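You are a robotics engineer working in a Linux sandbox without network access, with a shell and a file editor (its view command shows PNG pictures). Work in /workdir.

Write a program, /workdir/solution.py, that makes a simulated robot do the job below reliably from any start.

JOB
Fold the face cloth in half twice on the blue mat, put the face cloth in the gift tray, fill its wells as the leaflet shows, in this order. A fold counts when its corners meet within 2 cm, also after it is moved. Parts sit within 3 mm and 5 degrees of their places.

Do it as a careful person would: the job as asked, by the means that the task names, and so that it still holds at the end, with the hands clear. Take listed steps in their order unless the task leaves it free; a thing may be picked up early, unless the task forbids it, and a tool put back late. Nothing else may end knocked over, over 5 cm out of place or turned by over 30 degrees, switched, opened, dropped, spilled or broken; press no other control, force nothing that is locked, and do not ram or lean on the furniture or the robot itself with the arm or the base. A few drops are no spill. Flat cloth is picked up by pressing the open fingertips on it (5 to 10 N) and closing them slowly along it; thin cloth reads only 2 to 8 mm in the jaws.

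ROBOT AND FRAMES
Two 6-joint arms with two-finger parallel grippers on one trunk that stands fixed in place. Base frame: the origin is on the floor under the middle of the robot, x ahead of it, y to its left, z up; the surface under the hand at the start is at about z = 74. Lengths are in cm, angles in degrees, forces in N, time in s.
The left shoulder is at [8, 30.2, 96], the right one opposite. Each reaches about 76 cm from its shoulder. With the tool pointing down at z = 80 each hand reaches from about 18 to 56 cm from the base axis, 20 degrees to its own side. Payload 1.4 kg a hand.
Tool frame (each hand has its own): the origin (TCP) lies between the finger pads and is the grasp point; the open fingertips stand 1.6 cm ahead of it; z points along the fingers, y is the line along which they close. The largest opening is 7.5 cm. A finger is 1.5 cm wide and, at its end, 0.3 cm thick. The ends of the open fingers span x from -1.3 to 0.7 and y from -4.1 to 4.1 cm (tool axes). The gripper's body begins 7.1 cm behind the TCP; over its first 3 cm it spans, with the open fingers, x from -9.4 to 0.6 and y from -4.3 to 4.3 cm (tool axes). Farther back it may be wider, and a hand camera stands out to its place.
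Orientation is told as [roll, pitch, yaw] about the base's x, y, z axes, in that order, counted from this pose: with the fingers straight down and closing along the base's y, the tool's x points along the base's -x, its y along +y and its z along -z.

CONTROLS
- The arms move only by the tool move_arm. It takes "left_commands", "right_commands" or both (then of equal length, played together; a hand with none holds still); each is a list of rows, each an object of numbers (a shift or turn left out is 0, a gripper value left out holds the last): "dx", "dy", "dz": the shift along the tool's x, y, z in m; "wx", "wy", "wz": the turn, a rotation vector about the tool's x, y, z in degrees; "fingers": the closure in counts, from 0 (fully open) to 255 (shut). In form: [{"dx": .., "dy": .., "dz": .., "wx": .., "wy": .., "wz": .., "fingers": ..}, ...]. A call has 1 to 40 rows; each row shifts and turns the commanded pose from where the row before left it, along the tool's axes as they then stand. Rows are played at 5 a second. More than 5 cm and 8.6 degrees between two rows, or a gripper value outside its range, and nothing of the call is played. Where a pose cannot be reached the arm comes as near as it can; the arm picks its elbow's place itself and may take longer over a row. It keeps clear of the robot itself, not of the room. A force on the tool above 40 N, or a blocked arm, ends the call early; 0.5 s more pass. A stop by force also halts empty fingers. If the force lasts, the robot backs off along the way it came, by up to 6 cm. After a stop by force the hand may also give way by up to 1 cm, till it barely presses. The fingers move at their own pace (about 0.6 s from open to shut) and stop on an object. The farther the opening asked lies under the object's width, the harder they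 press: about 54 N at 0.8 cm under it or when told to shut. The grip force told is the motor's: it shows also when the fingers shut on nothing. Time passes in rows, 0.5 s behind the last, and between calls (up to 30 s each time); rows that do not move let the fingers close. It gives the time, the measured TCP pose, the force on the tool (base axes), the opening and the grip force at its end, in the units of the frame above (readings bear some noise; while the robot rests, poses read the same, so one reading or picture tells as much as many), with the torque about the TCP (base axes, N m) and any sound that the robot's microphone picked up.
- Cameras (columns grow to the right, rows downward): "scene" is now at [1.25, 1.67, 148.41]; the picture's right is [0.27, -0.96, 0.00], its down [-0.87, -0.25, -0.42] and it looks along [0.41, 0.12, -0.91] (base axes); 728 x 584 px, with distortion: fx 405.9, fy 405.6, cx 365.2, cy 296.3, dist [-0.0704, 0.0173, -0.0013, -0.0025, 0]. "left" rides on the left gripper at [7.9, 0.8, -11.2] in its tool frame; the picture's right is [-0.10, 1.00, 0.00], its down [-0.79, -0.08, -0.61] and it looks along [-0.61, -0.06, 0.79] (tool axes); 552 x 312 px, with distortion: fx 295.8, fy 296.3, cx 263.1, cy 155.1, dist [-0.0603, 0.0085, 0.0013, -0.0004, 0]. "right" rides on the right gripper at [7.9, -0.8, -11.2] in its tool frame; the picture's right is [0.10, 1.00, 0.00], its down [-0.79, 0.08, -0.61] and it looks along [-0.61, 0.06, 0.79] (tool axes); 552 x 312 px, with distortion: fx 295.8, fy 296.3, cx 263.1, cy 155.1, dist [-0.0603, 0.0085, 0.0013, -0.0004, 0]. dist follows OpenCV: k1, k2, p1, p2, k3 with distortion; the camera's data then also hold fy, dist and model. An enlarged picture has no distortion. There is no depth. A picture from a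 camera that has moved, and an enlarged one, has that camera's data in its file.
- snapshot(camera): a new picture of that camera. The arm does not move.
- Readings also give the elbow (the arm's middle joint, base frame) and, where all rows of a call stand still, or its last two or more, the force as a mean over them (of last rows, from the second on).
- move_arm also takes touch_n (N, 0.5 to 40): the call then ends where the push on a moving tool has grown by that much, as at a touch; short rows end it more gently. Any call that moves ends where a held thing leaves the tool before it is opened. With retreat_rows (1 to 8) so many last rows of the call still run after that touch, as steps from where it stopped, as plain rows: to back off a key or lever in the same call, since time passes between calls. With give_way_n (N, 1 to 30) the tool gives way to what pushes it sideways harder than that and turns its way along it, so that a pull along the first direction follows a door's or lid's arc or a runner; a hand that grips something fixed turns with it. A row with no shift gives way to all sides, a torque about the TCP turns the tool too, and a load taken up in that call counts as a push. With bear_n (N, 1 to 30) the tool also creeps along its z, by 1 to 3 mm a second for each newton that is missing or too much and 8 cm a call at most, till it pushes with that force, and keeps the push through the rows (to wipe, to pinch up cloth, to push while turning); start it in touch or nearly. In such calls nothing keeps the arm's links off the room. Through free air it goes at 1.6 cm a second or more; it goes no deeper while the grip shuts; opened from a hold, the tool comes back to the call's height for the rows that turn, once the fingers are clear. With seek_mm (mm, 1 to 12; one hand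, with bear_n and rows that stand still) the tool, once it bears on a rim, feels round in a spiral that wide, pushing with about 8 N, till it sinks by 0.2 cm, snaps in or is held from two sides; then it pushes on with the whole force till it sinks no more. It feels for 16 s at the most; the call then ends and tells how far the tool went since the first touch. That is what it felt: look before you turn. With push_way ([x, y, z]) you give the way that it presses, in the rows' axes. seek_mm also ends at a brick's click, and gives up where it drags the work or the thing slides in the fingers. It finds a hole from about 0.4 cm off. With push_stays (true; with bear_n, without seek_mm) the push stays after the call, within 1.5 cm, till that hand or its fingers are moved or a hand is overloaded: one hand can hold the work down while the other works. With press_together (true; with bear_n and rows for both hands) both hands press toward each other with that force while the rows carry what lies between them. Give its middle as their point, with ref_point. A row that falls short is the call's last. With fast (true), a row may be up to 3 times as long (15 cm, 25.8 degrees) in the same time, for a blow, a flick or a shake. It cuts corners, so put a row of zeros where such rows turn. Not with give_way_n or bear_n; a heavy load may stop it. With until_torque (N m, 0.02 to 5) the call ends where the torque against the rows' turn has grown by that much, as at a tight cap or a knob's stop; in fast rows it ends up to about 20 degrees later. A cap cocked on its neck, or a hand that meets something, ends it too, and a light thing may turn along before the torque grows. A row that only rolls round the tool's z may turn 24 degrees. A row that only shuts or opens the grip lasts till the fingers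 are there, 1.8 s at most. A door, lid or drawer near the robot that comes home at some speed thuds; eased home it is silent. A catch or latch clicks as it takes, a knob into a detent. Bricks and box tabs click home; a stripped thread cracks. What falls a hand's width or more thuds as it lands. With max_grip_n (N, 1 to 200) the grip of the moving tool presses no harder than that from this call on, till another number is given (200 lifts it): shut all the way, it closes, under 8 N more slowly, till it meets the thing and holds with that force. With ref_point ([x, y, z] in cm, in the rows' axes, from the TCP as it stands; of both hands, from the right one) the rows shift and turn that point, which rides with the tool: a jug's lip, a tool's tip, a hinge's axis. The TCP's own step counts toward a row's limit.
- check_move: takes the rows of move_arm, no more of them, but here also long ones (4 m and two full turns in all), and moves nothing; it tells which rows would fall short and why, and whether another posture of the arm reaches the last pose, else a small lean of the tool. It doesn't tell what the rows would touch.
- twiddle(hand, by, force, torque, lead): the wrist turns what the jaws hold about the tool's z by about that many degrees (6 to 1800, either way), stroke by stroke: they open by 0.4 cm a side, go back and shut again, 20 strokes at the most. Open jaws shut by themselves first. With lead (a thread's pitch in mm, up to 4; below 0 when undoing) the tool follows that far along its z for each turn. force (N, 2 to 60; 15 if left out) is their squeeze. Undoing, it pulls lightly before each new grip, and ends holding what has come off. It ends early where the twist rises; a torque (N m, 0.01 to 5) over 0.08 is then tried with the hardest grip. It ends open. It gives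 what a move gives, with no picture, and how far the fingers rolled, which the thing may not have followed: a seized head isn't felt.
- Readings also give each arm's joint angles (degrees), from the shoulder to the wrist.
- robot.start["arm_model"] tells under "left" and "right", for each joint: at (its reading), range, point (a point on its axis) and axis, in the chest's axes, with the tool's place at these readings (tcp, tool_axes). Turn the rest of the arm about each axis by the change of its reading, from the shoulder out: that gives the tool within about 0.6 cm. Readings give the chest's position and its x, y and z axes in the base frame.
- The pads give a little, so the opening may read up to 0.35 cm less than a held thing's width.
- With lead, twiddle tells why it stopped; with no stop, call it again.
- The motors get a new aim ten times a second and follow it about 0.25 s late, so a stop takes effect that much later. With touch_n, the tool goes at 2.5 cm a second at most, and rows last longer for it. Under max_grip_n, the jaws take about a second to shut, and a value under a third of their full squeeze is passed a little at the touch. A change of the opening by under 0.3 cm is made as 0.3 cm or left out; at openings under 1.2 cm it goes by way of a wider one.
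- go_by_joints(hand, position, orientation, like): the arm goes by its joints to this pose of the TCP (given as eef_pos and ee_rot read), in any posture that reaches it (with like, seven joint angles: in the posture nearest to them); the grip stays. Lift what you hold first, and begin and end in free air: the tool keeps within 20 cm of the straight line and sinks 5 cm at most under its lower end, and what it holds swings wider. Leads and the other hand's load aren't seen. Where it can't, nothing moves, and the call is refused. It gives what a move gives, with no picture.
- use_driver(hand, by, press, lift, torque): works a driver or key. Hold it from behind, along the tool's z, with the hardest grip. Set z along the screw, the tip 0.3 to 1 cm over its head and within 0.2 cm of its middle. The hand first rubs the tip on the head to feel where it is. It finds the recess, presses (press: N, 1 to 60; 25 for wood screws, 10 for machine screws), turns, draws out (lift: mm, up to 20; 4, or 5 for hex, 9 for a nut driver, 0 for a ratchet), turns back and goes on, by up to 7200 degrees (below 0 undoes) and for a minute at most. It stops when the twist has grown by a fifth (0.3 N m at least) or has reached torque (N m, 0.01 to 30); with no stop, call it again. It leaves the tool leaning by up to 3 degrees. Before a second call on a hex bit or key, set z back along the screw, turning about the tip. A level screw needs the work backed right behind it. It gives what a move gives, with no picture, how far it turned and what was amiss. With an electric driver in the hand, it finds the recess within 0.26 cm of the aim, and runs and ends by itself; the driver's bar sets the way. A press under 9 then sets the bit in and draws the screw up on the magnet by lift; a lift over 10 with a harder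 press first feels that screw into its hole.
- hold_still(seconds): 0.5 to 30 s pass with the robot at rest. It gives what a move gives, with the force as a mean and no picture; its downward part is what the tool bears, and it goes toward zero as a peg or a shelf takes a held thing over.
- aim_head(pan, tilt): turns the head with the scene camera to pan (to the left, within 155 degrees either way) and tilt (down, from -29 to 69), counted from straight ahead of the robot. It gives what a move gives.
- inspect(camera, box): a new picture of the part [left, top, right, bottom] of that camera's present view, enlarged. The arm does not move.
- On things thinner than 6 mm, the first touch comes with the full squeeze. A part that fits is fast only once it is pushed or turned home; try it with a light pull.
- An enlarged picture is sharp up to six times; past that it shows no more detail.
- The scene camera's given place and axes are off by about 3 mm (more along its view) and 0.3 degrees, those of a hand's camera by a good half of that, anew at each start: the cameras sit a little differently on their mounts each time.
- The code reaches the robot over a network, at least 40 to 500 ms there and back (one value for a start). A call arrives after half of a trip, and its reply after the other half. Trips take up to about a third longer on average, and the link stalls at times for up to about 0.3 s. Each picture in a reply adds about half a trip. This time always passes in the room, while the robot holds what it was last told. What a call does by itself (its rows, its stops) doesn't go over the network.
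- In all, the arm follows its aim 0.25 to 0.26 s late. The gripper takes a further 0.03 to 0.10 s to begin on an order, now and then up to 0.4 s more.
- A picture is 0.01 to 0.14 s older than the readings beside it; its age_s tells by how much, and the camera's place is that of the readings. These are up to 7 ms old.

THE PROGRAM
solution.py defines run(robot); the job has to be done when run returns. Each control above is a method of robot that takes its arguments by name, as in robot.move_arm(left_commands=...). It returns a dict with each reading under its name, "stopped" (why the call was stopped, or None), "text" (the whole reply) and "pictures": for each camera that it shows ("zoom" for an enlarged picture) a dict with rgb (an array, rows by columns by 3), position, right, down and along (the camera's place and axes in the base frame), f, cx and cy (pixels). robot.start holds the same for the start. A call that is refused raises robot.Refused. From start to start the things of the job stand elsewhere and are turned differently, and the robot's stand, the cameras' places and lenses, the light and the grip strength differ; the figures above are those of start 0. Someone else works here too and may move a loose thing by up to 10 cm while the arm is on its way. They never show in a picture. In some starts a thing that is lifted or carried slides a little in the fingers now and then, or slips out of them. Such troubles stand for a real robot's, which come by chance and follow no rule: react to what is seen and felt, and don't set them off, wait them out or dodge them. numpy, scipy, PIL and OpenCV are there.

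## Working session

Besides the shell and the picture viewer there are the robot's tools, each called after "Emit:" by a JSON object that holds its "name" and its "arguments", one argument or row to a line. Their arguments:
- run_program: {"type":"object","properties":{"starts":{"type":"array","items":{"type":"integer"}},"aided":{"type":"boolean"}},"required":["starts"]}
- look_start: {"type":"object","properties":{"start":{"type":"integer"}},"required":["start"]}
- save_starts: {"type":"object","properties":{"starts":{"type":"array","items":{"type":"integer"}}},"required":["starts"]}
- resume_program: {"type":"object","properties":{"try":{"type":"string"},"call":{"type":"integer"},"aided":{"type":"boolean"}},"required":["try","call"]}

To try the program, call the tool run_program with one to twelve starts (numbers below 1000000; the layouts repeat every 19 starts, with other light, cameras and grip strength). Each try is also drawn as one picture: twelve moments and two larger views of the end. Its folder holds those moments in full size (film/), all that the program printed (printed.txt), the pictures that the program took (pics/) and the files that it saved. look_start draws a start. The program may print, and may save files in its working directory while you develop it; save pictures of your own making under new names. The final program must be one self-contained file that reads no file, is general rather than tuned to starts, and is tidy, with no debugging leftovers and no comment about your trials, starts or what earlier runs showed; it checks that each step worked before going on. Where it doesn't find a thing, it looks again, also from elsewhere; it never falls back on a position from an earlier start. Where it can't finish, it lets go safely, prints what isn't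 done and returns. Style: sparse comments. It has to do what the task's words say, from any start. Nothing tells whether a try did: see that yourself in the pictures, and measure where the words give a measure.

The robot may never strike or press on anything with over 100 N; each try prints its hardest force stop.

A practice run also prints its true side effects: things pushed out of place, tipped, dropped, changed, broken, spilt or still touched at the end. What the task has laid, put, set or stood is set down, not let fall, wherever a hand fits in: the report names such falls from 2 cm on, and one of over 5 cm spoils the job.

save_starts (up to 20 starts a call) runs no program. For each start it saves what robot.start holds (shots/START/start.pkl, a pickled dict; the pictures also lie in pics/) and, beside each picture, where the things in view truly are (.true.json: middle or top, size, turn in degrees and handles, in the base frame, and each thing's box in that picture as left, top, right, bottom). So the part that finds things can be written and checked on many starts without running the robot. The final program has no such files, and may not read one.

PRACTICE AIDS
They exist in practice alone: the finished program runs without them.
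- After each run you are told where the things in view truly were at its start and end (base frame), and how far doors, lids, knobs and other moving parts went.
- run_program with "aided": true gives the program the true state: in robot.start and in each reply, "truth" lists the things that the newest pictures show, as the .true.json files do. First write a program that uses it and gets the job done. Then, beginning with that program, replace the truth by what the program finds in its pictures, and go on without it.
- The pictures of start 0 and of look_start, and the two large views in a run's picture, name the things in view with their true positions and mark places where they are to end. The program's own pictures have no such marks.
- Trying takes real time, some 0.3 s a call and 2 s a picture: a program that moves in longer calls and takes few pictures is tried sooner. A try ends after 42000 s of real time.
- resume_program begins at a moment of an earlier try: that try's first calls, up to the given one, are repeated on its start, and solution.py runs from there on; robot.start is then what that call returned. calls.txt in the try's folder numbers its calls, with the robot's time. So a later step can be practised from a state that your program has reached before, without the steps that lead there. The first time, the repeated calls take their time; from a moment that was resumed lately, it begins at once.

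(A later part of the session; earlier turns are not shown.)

```bash
cd /workdir; cat src/j_cloth.py
```

```text
class Hold:
    """A hand at a point of the cloth's edge, or at many. A stage is: run in from that point, height, tip, opening."""

    def __init__(self, hand, flip, lean, edge, inward, floor=MAT_Z):
        self.hand, self.flip, self.lean = hand, flip, lean
        self.edge, self.inward = at(edge, floor), inward

    def moved(self, edge, inward, floor=MAT_Z):
        return Hold(self.hand, self.flip, self.lean, edge, inward, floor)

    def pose(self, stage):
        R = tipped(self.inward + 90 * self.flip, self.lean, self.inward, stage[2])
        p = self.edge + way(self.inward) * stage[0] + UP * stage[1] - R @ FINGERTIP
        return p, np.broadcast_to(R, p.shape + (3,))

    def path(self, stages):
        return [self.pose(stage) for stage in stages]

    def ease(self, room, stages):
        ease = np.full(self.edge.shape[:-1] or 1, 1.8)
        for stage in stages:
            p, R = self.pose(stage)
            left = ease > 0
            if left.any():
                ease[left] = np.minimum(ease[left], room.ease(self.hand, p.reshape(-1, 3)[left], R.reshape(-1, 3, 3)[left], stage[3]))
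        return ease


class Pinch:
    """The inner finger stands on the cloth at this depth, and the outer one slides in from beside the edge."""

    def __init__(self, depth, tip, press):
        self.depth, self.tip, self.press = depth, tip, press
        self.opening = (depth + 0.9) / way(tip)[0]
        self.stages = [self.stage(self.opening), self.stage(0.4, 4)]

    def stage(self, opening, lift=0):
        half = way(self.tip) * opening / 2
        return self.depth - half[0], 0.1 + half[1] + lift, self.tip, opening


def way_out(stage, toward, opening):
    """From a stage out over the held edge, so that it falls that way, and up."""
    return [(stage[0] + toward * run, stage[1] + rise, stage[2] + toward * tip, opening)
            for run, rise, tip in ((0, 0, 0), (2.7, 3.5, 8), (3.7, 7.4, 25))]


class Folder:
    """Spreads the cloth, folds it twice and puts it in the tray."""
    CORNER, END, STACK = Pinch(3.2, 0, 7), Pinch(4.3, 4, 9), Pinch(6.0, 10, 9)
    INSET, END_FROM_CREASE, END_SHIFT, STRIPE = 2.0, 8.95, 0.15, 10.7
    # The second fold draws the outer layer in. For that, the first leaves the top layer askew, its two corners ahead by these.
    SKEW, LEEWAY = 0.9, np.array([-0.8, 0.7])
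    HANG = [(2, 17, 25, 0.4)] + [(-4, 28.4, 25, 0.4)] * 4
    LAY = [(-3, 25.9, 25, 0.4), (3.5, 21.9, 25, 0.4), (15.5, 9.9, 25, 0.4)]
    BACK = [(12, 10, 25, 0.4), (7, 6, 25, 0.4), (2.8, 2.6, 25, 0.4)]
    DROP = way_out((2.4, 1.7, 25), -1, 3.0)
    END_UP = [(7, 4.3, 0, 0.8), (13.8, 8.5, -10, 0.8)]
    END_DOWN = [(-8.4, 6.5, -25, 0.8), (-5.2, 4, -25, 0.8), (-5.6, 4, -25, 0.8)]
    END_DROP = way_out((-5.2, 3, -25), 1, 4.3)
    STACK_UP = [(8, 4.5, 25, 1.2), (11, 9, 25, 1.2), (12, 15.5, 25, 1.2)]
    STACK_DOWN = [(14, 15, 25, 1.2), (14, 9.5, 25, 1.2), (10.5, 6.5, 25, 1.2), (8, 4.5, 25, 1.2)]
    STACK_DROP = way_out((6, 2.2, 25), -1, 5.0)

    def __init__(self, worker):
        self.worker, self.room = worker, worker.room
        self.ahead, self.side, self.seen, self.done = 0.0, 1, None, 0
        self.ways = list(product(worker.hands, (1, -1), (0, 15, 30, -15)))

    def mask(self, view, area, in_tray=False):
        w = self.worker
        hidden = cover(view, [w.board.box()] + [w.tray.box()] * (not in_tray) + [f.solid() for f in w.found.values()], 2)
        shown = cover(view, [at(area, MAT_Z)]) & cover(view, [at(w.mat_area, MAT_Z)]) & ~(hidden | w.arms_in(view))
        return cloth_mask(view, w.mat, shown, in_tray)

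    def outline(self, round_about=None, levels=(CLOTH_TOP,), in_tray=False):
        """The cloth's outline, from an enlarged picture of that area or of where it is found."""
        w = self.worker
        if round_about is None:
            view = w.snap()
            self.seen = self.mask(view, rectangle(((w.back - w.mat_front) / 2, 55), ((w.back + w.mat_front) / 2, 15)))
            round_about = outline_of(view, self.seen)
            if not len(round_about):
                raise Mishap('the cloth is not to be seen')
        low, high = round_about[:, :2].min(0) - 3, round_about[:, :2].max(0) + 3
        low[0] = max(low[0], w.mat_front + 0.3)
        area = rectangle((high - low) / 2, (high + low) / 2)
        view = w.zoom(w.view, at(area, MAT_Z + 1))
        return outline_of(view, self.mask(view, area, in_tray), levels)

    def quad(self, layers, length):
        """The corners of the folded cloth, if it lies square with about that length."""
        quad = quad_of(self.outline(levels=CLOTH_TOP + np.array([0, 0.8 * (layers - 1)])), self.ahead)
        if quad is None or abs(dist(quad, np.roll(quad, -1, 0)) - [CLOTH_SIDE / 2, length] * 2).max() > 2.6:
            raise Mishap('the folded cloth does not lie square')
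        self.ahead = heading(quad[2] - quad[1]) - 90
        return quad

    def unmoved(self):
        """Whether what shows of the cloth's rim is where it was seen."""
        w, view = self.worker, self.worker.snap()
        cloth, mat = cloth_and_mat(view, w.mat)
        clear = w.arms_in(view) == 0
        inside = clear & ndi.binary_erosion(self.seen, iterations=3)
        return (mat > np.maximum(cloth, 0.4))[inside].sum() < 30 + 0.03 * inside.sum()

    def hover(self, hold, pinch):
        w = self.worker
        w.jaws([hold.hand], pinch.opening)
        w.travel(hold.hand, *hold.pose(pinch.stage(pinch.opening, 4)))

    def pinch(self, hold, pinch):
        w, hand = self.worker, hold.hand
        above, R = hold.pose(pinch.stage(pinch.opening))
        w.go(hand, above + UP * 1.3)
        w.settle([hand])
        push = dict(bear_n=pinch.press, push_way=(R.T @ -UP).tolist())
        w.stay(hand, 7, may_stop=True, **dict(push, bear_n=3.0))
        w.stay(hand, 7, may_stop=True, **push)
        shift = hand.p - above
        openings = np.r_[np.linspace(pinch.opening, 0, 9)[1:], 0, 0]
        lagging = np.r_[pinch.opening, openings[:-1]]
        w.move({hand: [(hold.pose(pinch.stage(a))[0] + shift, hand.R, b) for a, b in zip(openings, lagging)]}, may_stop=True, **push)
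        if hand.opening > 1.4 or hand.grip < 5:
            w.jaws([hand], 0)
        w.go(hand, hand.p + UP * 1.5)
        if hand.opening < 0.15:
            raise Mishap('the %s fingers did not catch the cloth' % hand.name)

    def grasp(self, holds, pinch):
        for hold in holds:
            self.hover(hold, pinch)
        if not self.unmoved():
            raise Mishap('the cloth was moved')
        if self.worker.tray_moved():
            raise Mishap('the tray was moved')
        for hold in holds:
            self.pinch(hold, pinch)

    def carry(self, holds, stages, step=1.5):
        self.worker.move({hold.hand: hold.path(stages) for hold in holds}, step=step)
        if any(hold.hand.opening < 0.15 for hold in holds):
            raise Mishap('the cloth slipped from the fingers')

    def hanging(self, hands):
        """A solid round the cloth that hangs from these hands."""
        spread = 5 if len(hands) > 1 else 8
        below = [hand.p + grid((-spread, spread), (-spread, spread), (0, MAT_Z - hand.p[2])) for hand in hands]
        return [np.vstack(below)]

    def let_go(self, holds, stages):
        w, hands = self.worker, [hold.hand for hold in holds]
        self.carry(holds, stages[:1])
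        w.jaws(hands, stages[0][3])
        self.carry(holds, stages[1:], 2)
        w.park(*hands)

    def corner_holds(self, right, left):
        """For each hand, the ways to hold its corner by the edge that runs to the other one."""
        w = self.worker
        return [[Hold(hand, hand.side, lean, corner.p + way(yaw)[:2] * self.INSET, yaw - 90 * hand.side) for lean in leans]
                for hand, corner, yaw, leans in ((w.right, right, right.ahead, (20, 30, 10, 38)), (w.left, left, left.behind, (10, 20, 0, 30)))]

    def apart(self, *holds):
        """The gap between the two hands as they pinch."""
        one, other = (Room.BALLS[:, :3] @ R.T + p for p, R in (hold.pose(self.CORNER.stage(0.4)) for hold in holds))
        return (dist(one[:, None], other) - Room.BALLS[:, 3:] - Room.BALLS[:, 3]).min()

    def plan_corners(self, outline):
        """Holds on two corners of one edge, or else a shift that the cloth needs first."""
        shifts = at(grid(np.arange(-10, 11, 2), np.arange(-10, 11, 2)), 0)
        cost = np.linalg.norm(shifts, axis=1) / 8 - np.minimum(self.gaps(at(outline[::8], MAT_Z) + shifts[:, None]), 4) / 2
        corners = [corner for corner in corners_of(outline) if corner.flaw < 2.2]
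        pairs = [(a, b) for a in corners for b in corners if a is not b and a.flaw + b.flaw < 3.3
                 and 23 < (b.run - a.run) % (0.2 * len(outline)) < 33 and a.p[1] < b.p[1]]
        still, plans = len(shifts) // 2, []
        for pair in sorted(pairs, key=lambda pair: pair[0].flaw + pair[1].flaw)[:3]:
            ways = self.corner_holds(*pair)
            ease = np.array([[hold.moved(hold.edge + shifts, hold.inward).ease(self.room, self.CORNER.stages) for hold in some]
                             for some in ways])
            both = [(min(ease[0, i, still], ease[1, j, still], self.apart(a, b) - 1.5, 1.0) - (i + j) / 50, [a, b])
                    for (i, a), (j, b) in product(*map(enumerate, ways))]
            fit, holds = max(both, key=lambda option: option[0])
            if fit > 0.45 or ease[..., still].max(1).min() > 0.5:
                return holds, None, None
            total = cost - 2 * ease.max(1).min(0)
            plans.append((total.min(), total.argmin(), pair[ease[..., still].max(1).argmin()].p))
        if plans:
            _, best, near = min(plans, key=lambda plan: plan[0])
        else:
            best, near = cost.argmin(), outline[self.room.gap(at(outline, MAT_Z)[:, None]).argmin()]
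        return None, shifts[best], near

    def gaps(self, rims):
        return np.minimum(self.room.gap(rims, far=5.0), rims[..., 0].min(-1) - self.worker.mat_front + 1)

    def tug(self, outline, near, shift):
        """Drags the cloth by a pinch a little way in from that point."""
        w = self.worker
        inward = unit(outline.mean(0) - near)
        spot = at(near + 7.5 * inward, MAT_Z + 1.2)
        x = grid(heading(inward) + np.array([0, 180, 25, -25, 155, 205]), (0, 15, 30))
        R = grip_axes(*x.T)
        p = spot - R @ FINGERTIP
        ease = np.array([np.minimum(self.room.ease(hand, p, R, 6.0), self.room.ease(hand, p + shift, R, 6.0)) for hand in w.hands])
        side, best = np.unravel_index(np.minimum(ease, 1.5).argmax(), ease.shape)
        hand, p, R = w.hands[side], p[best], R[best]
        w.jaws([hand], 6.0)
        w.travel(hand, p + UP * 6, R)
        w.go(hand, p + UP * 0.6, touch_n=14, may_stop=True)
        w.stay(hand, 8, bear_n=5.0, push_way=(R.T @ -UP).tolist())
        w.jaws([hand], 0)
        start = hand.p + UP * 1.0
        w.move({hand: [(start, R), (start + shift, R)]}, step=1.5)
        w.jaws([hand], 5.0)
        w.go(hand, hand.p + UP * 7)
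        w.park(hand)

    def edge_hold(self, hand, lean, origin, ahead):
        """A hand at its end of the edge that has its middle at origin."""
        return Hold(hand, -hand.side, lean, origin + way(ahead + 90)[..., :2] * hand.side * (CLOTH_SIDE / 2 - self.INSET), ahead)

    def tray_holds(self, hold, middle):
        """The four ways to lay the cloth in the tray; middle is from the held edge to its middle, along and across."""
        tray = self.worker.tray
        inward = tray.pose[2] + 90 * np.arange(4)
        return hold.moved(tray.world(Tray.COMPARTMENT) - turn(UP, inward) @ at(middle, 0), inward, MAT_Z + Tray.FLOOR)

    def plan_spread(self, holds):
        """Where to lay the cloth out so that all later steps are in reach: its near edge's middle, heading, leans, and the end to fold over."""
        w, room = self.worker, self.room
        x = grid(np.arange(max(27, w.mat_front + 4.5), 39, 1.5), np.arange(-2, 38, 0.75), np.arange(-18, 19, 6))
        rim = along(rectangle((8.5, CLOTH_SIDE / 2), (8.5, 0)), 1.5)[0]
        gaps = self.gaps(at(x[:, None, :2], MAT_Z) + at(rim, 0) @ turn(UP, x[:, 2]).swapaxes(1, 2))
        x, gaps = (a[gaps > min(1.5, gaps.max() - 0.5)] for a in (x, gaps))
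        leans, stages = (10, 20, 30), [self.HANG[-1], self.LAY[-1]] + self.DROP
        first = np.array([[self.edge_hold(hold.hand, lean, x[:, :2], x[:, 2]).ease(room, stages) - abs(lean - hold.lean) / 40
                           for lean in leans] for hold in holds])
        keep = np.argsort(-first.max(1).min(0) - np.minimum(gaps, 3.5) / 2)[:300]
        x, gaps, first, scores = x[keep], gaps[keep], first[..., keep], []
        for side in (1, -1):
            def end(side, run):
                return x[:, :2] + (way(x[:, 2]) * run + way(x[:, 2] + 90) * side * CLOTH_SIDE / 2)[:, :2], x[:, 2] - 90 * side
            second = [self.second_ease(Hold(*how, *end(side, 4.5)), end(-side, 4.5)[0]) for how in self.ways]
            third = [self.stack_ease(Hold(*how, *end(-side, 7)), (7.5, 0)).max(0) for how in self.ways]
            ease = np.array([*first.max(1), np.max(second, 0), np.max(third, 0)])
            scores.append(ease.min(0) + 0.1 * ease.sum(0) + np.minimum(gaps, 3.5) / 2 - abs(x[:, 2]) / 60 - x[:, 0] / 60 + 0.15 * side)
        other, best = np.unravel_index(np.argmax(scores), np.shape(scores))
        return x[best, :2], x[best, 2], [leans[e[:, best].argmax()] for e in first], 1 - 2 * other

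    def fold_once(self):
        """Hangs the cloth by two corners, lays over half of it down, and brings those corners back onto the other two."""
        w = self.worker
        for _ in range(4):
            outline = self.outline()
            holds, shift, near = self.plan_corners(outline)
            if holds:
                break
            self.tug(outline, near, shift)
        else:
            raise Mishap('two corners of the cloth could not be got at')
        origin, ahead, leans, self.side = self.plan_spread(holds)
        hands = [hold.hand for hold in holds]

        def edge():
            return [self.edge_hold(hand, lean, origin, ahead) for hand, lean in zip(hands, leans)]
        self.grasp(holds, self.CORNER)
        self.carry(holds, [self.CORNER.stage(0.4, 6.5)], 2.5)
        w.settle(hands, 0.3, 1)
        self.carry(edge(), self.HANG, 2.5)
        if w.tray_moved(self.hanging(hands)):
            origin, ahead, leans, self.side = self.plan_spread(holds)
            self.carry(edge(), self.HANG[1:], 2.5)
        self.carry(edge(), self.LAY)
        corners = self.laid_corners(origin, ahead)
        self.ahead, leeway = heading(corners[1] - corners[0]) - 90, self.LEEWAY[::-self.side]
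        origin, ahead = self.advanced(corners.mean(0) - way(self.ahead + 90)[:2] * self.side * self.SKEW, self.ahead, leeway)
        self.carry(edge(), self.BACK)
        w.settle(hands, 0.2, 2)
        for _ in range(2):
            leads = self.corner_leads(corners)
            if leads is None or abs(leads - leeway).max() < 0.35:
                break
            origin, ahead = self.advanced(origin, ahead, 0.8 * (leeway - leads).clip(-1.5, 1.5))
            self.carry(edge(), self.BACK[-1:])
            w.settle(hands, 0.15, 2)
        self.let_go(edge(), self.DROP)

    def laid_corners(self, origin, ahead):
        """The right and the left corner that lie on the mat."""
        area = origin + rectangle((5, 15), (2, 0)) @ turn(UP, ahead)[:2, :2].T
        found = [corner for corner in corners_of(self.outline(area)) if corner.flaw < 3]
        ends = [origin + way(ahead + 90 * side)[:2] * CLOTH_SIDE / 2 for side in (-1, 1)]
        corners = np.array([min((corner.p for corner in found), key=lambda p: dist(p, end), default=origin) for end in ends])
        if dist(corners, ends).max() > 5 or abs(dist(*corners) - CLOTH_SIDE) > 1.3:
            raise Mishap('the cloth did not lie out flat')
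        return corners

    def advanced(self, origin, ahead, shifts):
        """An edge's middle and heading after its right and left corner have gone ahead by these."""
        return origin + way(ahead)[:2] * shifts.mean(), ahead - np.degrees((shifts[1] - shifts[0]) / CLOTH_SIDE)

    def corner_leads(self, corners):
        """How far the two held corners would come to lie ahead of these, told by the stripe on the top layer."""
        w, out = self.worker, way(self.ahead)
        view = w.zoom(w.view, [at(corners, MAT_Z) + out * run for run in (-3, 17)])
        shares = colour_shares(view, w.mat)
        return edge_offsets(view, shares['cream'] + shares['white'], shares['purple'], corners + out[:2] * self.STRIPE, out, MAT_Z + 2)

    def second_ease(self, hold, goal):
        return np.minimum(hold.ease(self.room, self.END.stages + self.END_UP[-1:]),
                          hold.moved(goal, hold.inward).ease(self.room, self.END_DOWN[:1] + self.END_DROP)) - abs(hold.lean) / 60

    def fold_twice(self):
        """Brings one end over onto the other."""
        w, quad = self.worker, self.quad(2, CLOTH_SIDE)
        start, goal = (quad[j] + unit(quad[k] - quad[j]) * self.END_FROM_CREASE for k, j in ((3, 2), (0, 1))[::self.side])
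        goal = goal + way(self.ahead)[:2] * self.END_SHIFT
        hold = max((Hold(*how, start, self.ahead - 90 * self.side) for how in self.ways),
                   key=lambda hold: min(self.second_ease(hold, goal)[0], 1.2 - abs(hold.lean) / 60) + 0.1 * hold.flip * self.side)
        self.grasp([hold], self.END)
        over = hold.moved(goal, hold.inward)
        w.move({hold.hand: hold.path(self.END_UP) + over.path(self.END_DOWN)}, step=1.5)
        w.settle([hold.hand], 0.2, 2)
        self.let_go([over], self.END_DROP)

    def stack_ease(self, hold, middle):
        there = self.tray_holds(hold, middle).ease(self.room, self.STACK_DOWN[:2] + self.STACK_DROP)
        return np.minimum(hold.ease(self.room, self.STACK.stages + self.STACK_UP[-1:]), there[:, None]) - abs(hold.lean) / 60

    def to_tray(self):
        """Lifts the folded cloth by its open end and drags it down into the tray."""
        w, quad = self.worker, np.roll(self.quad(4, CLOTH_SIDE / 2), self.side - 1, 0)
        edge, inward = quad[:2].mean(0), heading(quad[1] - quad[0]) + 90
        middle = turn(UP, -inward)[:2, :2] @ (quad.mean(0) - edge) + [1.7, 0]

        def scores(hold):
            turns = wrap(self.tray_holds(hold, middle).inward - inward)
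            return np.minimum(self.stack_ease(hold, middle)[:, 0], 1.2 - abs(hold.lean) / 60) - abs(turns) / 600
        hold = max((Hold(*how, edge, inward) for how in self.ways), key=lambda hold: scores(hold).max())
        hand = hold.hand
        self.grasp([hold], self.STACK)
        self.carry([hold], self.STACK_UP)
        w.settle([hand], 0.3, 1)
        for _ in range(4):
            there, best = self.tray_holds(hold, middle), scores(hold).argmax()
            over = hold.moved(there.edge[best], there.inward[best], there.edge[best, 2])
            above = over.pose(self.STACK_DOWN[0])
            w.move({hand: list(zip(*hand.kin.arc(hand.aim, above, 4))) + [above] * 3}, step=2.5)
            if not w.tray_moved(self.hanging([hand])):
                self.carry([over], self.STACK_DOWN[1:])
                if not w.tray_moved(self.hanging([hand])):
                    break
                self.carry([over], self.STACK_UP)
        self.let_go([over], self.STACK_DROP)
        self.ahead = over.inward + 90
        self.check_in_tray()

    def check_in_tray(self):
        w = self.worker
        w.find_tray()
        area = w.tray.world(at(rectangle((9.5, 9.5), Tray.COMPARTMENT[:2]), 0))
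        outline = self.outline(area, CLOTH_TOP + Tray.FLOOR + np.array([0, 2.4]), True)
        if len(outline) < 150 or outside_by(area[:, :2], outline).max() > 1.5:
            raise Mishap('the cloth does not lie in the tray')
        w.cloth_packed = True

    def back_off(self):
        """Lays down what the hands hold of the cloth, and takes them away."""
        w = self.worker
        for hand in w.hands:
            hand.resync()
        holding = [hand for hand in w.hands if hand.width == 0 and hand.opening > 0.15]
        if holding:
            drops = [max(0, hand.p[2] - MAT_Z - 7) for hand in holding]
            w.move({hand: [(hand.p + drop * (way(self.ahead) / 2 - UP), hand.R)] for hand, drop in zip(holding, drops)}, 1.5, may_stop=True)
        away = [hand for hand in w.hands if not w.parked(hand)]
        if away:
            w.jaws(away, 4.0, may_stop=True)
            w.move({hand: [(at(hand.p, max(hand.p[2], MAT_Z + 12)), hand.R)] for hand in away}, 2, may_stop=True)
        for hand in away:
            w.park(hand)

    def fold_and_pack(self):
        steps, mishaps = (self.fold_once, self.fold_twice, self.to_tray), 0
        while self.done < len(steps):
            try:
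                self.worker.survey()
                steps[self.done]()
                self.done += 1
            except Mishap as mishap:
                mishaps += 1
                self.back_off()
                if mishaps > 6:
                    raise
                print('%s; trying again' % mishap)
```

```bash
cd /workdir; cat src/k_pack.py
```

```text
PAD = np.array([-0.3, 0.0, 0.9])
YAWS = np.arange(0.0, 360.0, 15.0)


def turns_left(R):
    """By how many quarter turns a good with these axes is from standing upright."""
    return int(round(1 - R[2, 2]))


class Grip:
    """The fingers on a good that lies level with these axes; p and R are the good's pose in the tool's axes."""

    def __init__(self, good, axes, yaw, lean):
        self.good, self.yaw, self.lean = good, yaw, lean
        self.R = grip_axes(yaw, lean).T @ axes
        self.p = PAD - self.R[:, 2] * good.handle * (turns_left(axes) < 2)
        self.width = good.extent(self.R[1])
        self.opening = min(self.width + 1.8, 7.5)
        self.cost = abs(lean - 10) / 100 + self.width / 20

    @property
    def points(self):
        return self.good.corners @ self.R.T + self.p

    def tool(self, p, R):
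        """The tool's pose when the good has this one."""
        R = R @ self.R.T
        return p - R @ self.p, R

    def leans(self):
        """The leans at which the good can be set down, each with its axes there at no yaw."""
        leans = [lean for lean in self.lean + np.array([0, -90, 90]) if abs(lean) < 65]
        return [(lean, self.good.levelled(grip_axes(0, lean) @ self.R)) for lean in leans]


def grips_on(good, axes):
    upright = abs(axes[2, 2]) > 0.9
    yaws = YAWS if good.round and upright else heading(axes[:, 0 if upright else 2]) + 90 * np.arange(4)
    grips = [Grip(good, axes, yaw, lean) for yaw in yaws for lean in (range(-20, 41, 10) if upright else range(-45, 51, 5))]
    return [grip for grip in grips if grip.width < 6.8 and (good.name != 'brush' or abs(grip.R[1, 2]) < 0.5 or not upright)]


class Planner:
    """Chooses a good's next move: into its well, or to a spot on the mat from which it gets nearer to that."""
    ENOUGH = 0.25

    def __init__(self, worker, good):
        self.worker, self.room, self.good, self.known = worker, worker.room, good, {}
        spots = at(grid(np.arange(max(26, worker.mat_front + 6), 49, 3.0), np.arange(-12, 46, 3.0)), MAT_Z)
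        gaps = self.room.gap(spots[:, None], but=[good.name], far=9.0)
        costs = dist(spots[:, :2], (34, 8)) / 40 - gaps / 6
        chosen = np.argsort(costs)[:36]
        chosen = chosen[gaps[chosen] > min(5.5, gaps.max() - 0.5)]
        self.spots, self.costs = spots[chosen], (costs[chosen] - costs.min()) / 2

    def ease(self, hand, p, R, opening, back):
        return np.minimum(*(self.room.ease(hand, q, R, opening, [self.good.name]) for q in (p, p + back))).clip(max=1.0)

    def at_pick(self, hand, grips, found):
        p, R = map(np.array, zip(*(grip.tool(found.p, found.R) for grip in grips)))
        ease = np.zeros(len(grips))
        for opening in {grip.opening for grip in grips}:
            some = np.array([grip.opening == opening for grip in grips])
            ease[some] = self.ease(hand, p[some] + UP * 0.2, R[some], opening, -Packer.HOVER * R[some, :, 2])
        return ease - abs(R[:, 2, 1]) / 2

    def on_mat(self, hand, grip, lean, axes):
        """For each spot and yaw of the tool, how well the good is set down or picked up there."""
        height = self.good.extent(axes[2]) / 2 - (grip_axes(0, lean) @ grip.p)[2]
        key = hand, lean, round(height, 1)
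            p, R = np.repeat(self.spots + UP * height, len(YAWS), 0), np.tile(grip_axes(YAWS, lean), (len(self.spots), 1, 1))
            self.known[key] = self.ease(hand, p + UP * 0.2, R, 7.0, -Packer.HOVER * R[..., 2]).reshape(-1, len(YAWS))

    def at_well(self, hand, grip):
        """How well the good goes into its well in this grip, and its best axes there."""
        seat, axes = self.worker.seated(self.good), grip.leans()[0][1]
        yaws = YAWS if self.good.round else heading(seat.R[:, 0]) - heading(axes[:, 0]) + np.array([0, 180])
        key = hand, grip.lean, grip.width, self.good.round or round(yaws[0]) % 360
            p, R = grip.tool(seat.p, turn(UP, yaws) @ axes)
            ease = np.minimum(self.ease(hand, p + UP * 0.7, R, grip.width + 0.8, 3.5 * UP) + 0.3, hand.margin(p, R) / 8)
            self.known[key] = ease.clip(max=1.0) + np.minimum(hand.margin(p, R), 40) / 400 - 0.1
        return self.known[key].max(), turn(UP, yaws[self.known[key].argmax()]) @ axes

    def onward(self, axes):
        """For each spot and each turn of the good there, how well its next step forward can be done."""
        key = tuple((axes[:, 2] if self.good.round else axes.ravel()).round().astype(int))
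            best = np.full((len(self.spots), len(YAWS)), -1.0)
            for hand, grip in product(self.worker.hands, grips_on(self.good, axes)):
                goals = [self.on_mat(hand, grip, *down).max() for down in grip.leans() if turns_left(down[1]) < turns_left(axes)]
                goal = self.at_well(hand, grip)[0] if turns_left(axes) == 0 else max(goals, default=0)
                if goal > 0:
                    here = np.roll(self.on_mat(hand, grip, grip.lean, axes), -round(grip.yaw / 15), 1)
                    best = np.maximum(best, np.minimum(here, goal) - grip.cost / 2)
            self.known[key] = best

    def moves(self, hand, grip, pick, direct):
        """Where the good can go in this grip: value, fit, hand, grip, place and axes; no place means its well."""
        turns = turns_left(grip.leans()[0][1])
        if direct and turns == 0:
            ease, axes = self.at_well(hand, grip)
            fit = min(pick, ease)
            yield fit + 0.1 * (pick + ease) + 3 * (fit > 2 * self.ENOUGH) - grip.cost, fit, hand, grip, None, axes
        for lean, axes in grip.leans():
            if turns_left(axes) <= turns:
                fit = np.minimum(pick, self.on_mat(hand, grip, lean, axes))
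                value = fit + np.minimum(self.onward(axes), 0.8) - self.costs[:, None] - abs(wrap(YAWS - grip.yaw)) / 900 - grip.cost - 1
                value += (fit > self.ENOUGH) * (turns - turns_left(axes)) * 1.5
                i, j = np.unravel_index(value.argmax(), value.shape)
                yield value[i, j], fit[i, j], hand, grip, self.spots[i] + UP * self.good.extent(axes[2]) / 2, turn(UP, YAWS[j]) @ axes

    def choose(self, moves):
        moves = [move for move in moves if move[1] > 0.05]
        if not moves:
            raise Mishap('the %s is out of reach' % self.good.name)
        self.best = max(moves, key=lambda move: move[0])
        return self.best[2:]

    def plan(self, found):
        level = self.good.levelled(found.R)
        grips, flat = grips_on(self.good, level), tilt_of(found.R @ level.T) < 6
        return self.choose(move for hand in self.worker.hands for grip, pick in zip(grips, self.at_pick(hand, grips, found))
                           if pick > 0 for move in self.moves(hand, grip, pick, flat))


class Packer:
    """Takes the goods to their wells."""
    HOVER, SQUEEZE = 6.0, 30
    ASIDE = {'left': (15, 30, 88.5), 'right': (-25, 30, 88.5)}
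    DEPTH = Tray.FOAM - Tray.FLOOR
    FEELERS = ((0, 0), (0.25, 0), (0.25, 180), (0.25, 90), (0.25, -90), (0.5, 0), (0.5, 180))
    FINE = (0.2, 0.15, 0.12, 0.1, 0.08, 0.06, 0.06, 0.05)

    def __init__(self, worker):
        self.worker, self.room = worker, worker.room

    def pick(self, hand, grip, found):
        w = self.worker
        p, R = grip.tool(found.p, found.R)
        w.jaws([hand], grip.opening)
        w.travel(hand, p - R[:, 2] * self.HOVER, R)
        seen = found
        for back, reach, blurs in ((3.5, 0.5, (0.35, 0.3)), (1.8, 0.2, ())):
            view, before = w.snap(hand), seen
            sight = Sight(view, w.mat, found.p, w.fingers_in(view, hand))
            seen = free_fit(sight, before, np.eye(3), np.array([reach, reach, 0.05, 1, 1, 2]), blurs + self.FINE)
            self.note('pick', hand, view, seen, before)
            if seen.score < 0.5 or dist(seen.p, before.p) > 3 * reach:
                raise Mishap('the %s is not where it was' % found.good.name)
            p = grip.tool(seen.p, found.R)[0]
            w.go(hand, p - R[:, 2] * back, R, step=2)
            w.settle([hand], 0.15, 1)
        w.go(hand, p, step=1)
        w.settle([hand], 0.15, 2)
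        w.jaws([hand], 0, max_grip_n=self.SQUEEZE)
        if abs(hand.opening + 0.1 - grip.width) > 0.5:
            raise Mishap('the fingers did not close on the %s' % found.good.name)
        grip.p = grip.p + hand.R.T @ (p - hand.p) * [1, 0, 1]
        hand.load = grip
        del self.room.prisms[found.good.name]

    def note(self, *a):
        pass

    def feel(self, hand, view):
        """Finds how the good sits in the fingers."""
        w, grip = self.worker, hand.load
        held = Found(grip.good, hand.p + hand.R @ grip.p, hand.R @ grip.R)
        sight = Sight(view, w.mat, held.p, w.fingers_in(view, hand))
        seen = free_fit(sight, held, hand.R, np.array([0.15, 0.08, 0.25, 0.2, 0.4, 0.3]), self.FINE)
        slid = free_fit(sight, held, hand.R, np.array([0.5, 0.1, 0.6, 0.5, 8, 0.7]), (0.35, 0.3) + self.FINE)
        seen = slid if slid.score > seen.score + 0.08 else seen
        self.note('feel', hand, view, seen, held)
        grip.p, grip.R = hand.R.T @ (seen.p - hand.p), hand.R.T @ seen.R
        return seen

    def bear(self, hand, force, rows, **options):
        self.worker.stay(hand, rows, bear_n=force, push_way=(hand.R.T @ -UP).tolist(), **options)

    def release(self, hand, spare):
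        w, width = self.worker, hand.load.width
        w.jaws([hand], min(width + spare, 7.5))
        hand.load = None
        hand.resync()
        w.go(hand, hand.p - unit(hand.R[:, 2] - UP) * self.HOVER, step=2)

    def set_down(self, hand, p, R):
        w, grip = self.worker, hand.load
        w.travel(hand, *grip.tool(p + UP * 1.5, R))
        self.feel(hand, w.snap(hand))
        w.go(hand, *grip.tool(p + UP * 0.4, R), step=1)
        w.settle([hand], 0.2, 1)
        self.bear(hand, 4, 6)
        found = Found(grip.good, at(hand.p + hand.R @ grip.p, p[2]), R)
        self.release(hand, 1.8)
        w.place(found)

    def sight_well(self, hand, R):
        """Brings the good over its well; gives the tool's pose with the good seated, as the hand's camera sees both."""
        w, grip = self.worker, hand.load
        seat, drift = w.seated(grip.good).p, np.zeros(6)
        w.travel(hand, *grip.tool(seat + UP * (self.DEPTH + 2.8), R))
        for prior, height in (((0.6, 0.4), 1.4), ((0.25, 0.15), 0.6)):
            view = w.snap(hand)
            held = self.feel(hand, view)
            hidden = cover(view.shifted(drift), w.others(grip.good) + w.cloth_solid(), 4)
            hidden |= w.fingers_in(view, hand) | cover(view, [held.solid()], 2)
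            placed = place_camera(view.shifted(drift), w.tray, hidden, prior)
            if placed is None:
                raise Mishap('the tray is not where it was')
            drift = drift + placed[0]
            back = from_rotvec(-drift[:3])
            goal = Found(grip.good, view.pos + back @ (seat - view.pos - drift[3:]), back @ R)
            self.note('well', hand, view, goal, held)
            p, axes = grip.tool(goal.p, goal.R)
            self.lower(hand, p + UP * (self.DEPTH + height), axes)
        return p, axes

    def lower(self, hand, p, R):
        """The joints' friction acts alike only on the way down, so each correction comes from above."""
        hand.resync()
        self.worker.move({hand: [(p + UP * 0.7, R), (p, R)]}, step=0.5)

    def try_well(self, hand, p, R):
        """Lets the good down at this pose of the tool; whether it went in."""
        for _ in range(4):
            if dist(hand.p[:2], p[:2]) < 0.08 and hand.p[2] > p[2] + self.DEPTH + 0.2:
                break
            self.lower(hand, p + UP * (self.DEPTH + 0.6), R)
        self.bear(hand, 5, 8)
        return hand.p[2] < p[2] + 0.6 * self.DEPTH

    def insert(self, hand, R):
        w, good = self.worker, hand.load.good
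        p, R = self.sight_well(hand, R)
        ahead = heading(-R[:, 0])
        if not any(self.try_well(hand, p + way(ahead + angle) * shift, R) for shift, angle in self.FEELERS):
            raise Mishap('the %s did not go into its well' % good.name)
        self.release(hand, 0.8)

    def check_seated(self, good):
        """Looks whether the good stands in its well; if not, it counts as loose again."""
        w, seat = self.worker, self.worker.seated(good)
        nearer = [solid for solid in w.others(good) if dist(solid.mean(0), w.view.pos) < dist(seat.p, w.view.pos)]
        sight = w.sight(w.zoom(w.view, seat.solid(), 12), seat.p, nearer + w.cloth_solid(), MAT_Z + Tray.FOAM)
        inside = free_fit(sight, seat, seat.R, np.array([0.1, 0.1, 0.03, 0.5, 0.5, 1.5]), self.FINE)
        amiss = free_fit(sight, seat, seat.R, np.array([0.5, 0.5, 0.5, 8, 8, 8]), (0.35, 0.3) + self.FINE)
        self.note('seat', None, sight.view, inside, amiss)
        w.packed = [name for name in w.packed if name != good.name]
        if inside.score < max(0.7, amiss.score - 0.15):
            w.found.pop(good.name, None)
            raise Mishap('the %s does not sit in its well' % good.name)
        w.packed.append(good.name)
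        w.place(seat)

    def step(self, good, direct):
        """Makes the good's next move."""
        w = self.worker
        hand = next((hand for hand in w.hands if hand.load), None)
        if hand:
            w.tray_moved()
            planner = Planner(w, good)
            _, _, p, R = planner.choose(planner.moves(hand, hand.load, 1.0, direct))
        else:
            w.survey()
            if good.name not in w.found:
                raise Mishap('the %s is not to be seen' % good.name)
            found = w.found[good.name]
            found = refit(w.sight(w.zoom(w.view, found.solid(), 12), found.p), found, w.ground, (0.2, 0.2, 3, 6, 6), self.FINE)
            hand, grip, p, R = Planner(w, good).plan(found)
            self.pick(hand, grip, found)
        if p is not None:
            self.set_down(hand, p, R)
            return w.park(hand)
        self.insert(hand, R)
        w.park(hand)
        w.find_tray()
        self.check_seated(good)

    def back_off(self):
        """Gets the hands out of the way after a mishap; a good that is still held goes aside, out of the tray's sight line."""
        w = self.worker
        for hand in w.hands:
            hand.resync()
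            if hand.load and hand.opening > hand.load.width - 0.6:
                w.go(hand, hand.p + UP * 3)
                w.travel(hand, *hand.kin.pose(np.r_[self.ASIDE[hand.name], hand.kin.polar(hand.p, hand.R)[3:]]))
            elif not w.parked(hand):
                hand.load = None
                w.jaws([hand], min(7.5, hand.opening + 1.5), may_stop=True)
                w.go(hand, hand.p - unit(hand.R[:, 2] - UP) * self.HOVER, step=2, may_stop=True)
                w.park(hand)

    def pack(self, good):
        mishaps = 0
        while good.name not in self.worker.packed and mishaps < 9:
            try:
                for _ in range(5):
                    self.step(good, mishaps % 3 < 2)
                    if good.name in self.worker.packed:
                        return
            except Mishap as mishap:
                print('%s; trying again' % mishap)
                self.back_off()
            mishaps += 1
        raise Mishap('the %s could not be got into its well' % good.name)

    def fill_wells(self):
        """Packs the goods in order, and looks at them all once more at the end."""
        w = self.worker
        for _ in range(3):
            for good in w.goods:
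                if good.name not in w.packed:
                    self.pack(good)
            for good in w.goods[:-1]:
                with suppress(Mishap):
                    self.check_seated(good)
            if len(w.packed) == len(w.goods):
                return
        raise Mishap('the goods do not stay in their wells')

    def put_away(self):
        """Sets a good that is still held down on the mat."""
        for hand in self.worker.hands:
            if hand.load:
                planner = Planner(self.worker, hand.load.good)
                self.set_down(hand, *planner.choose(planner.moves(hand, hand.load, 1.0, False))[2:])
```

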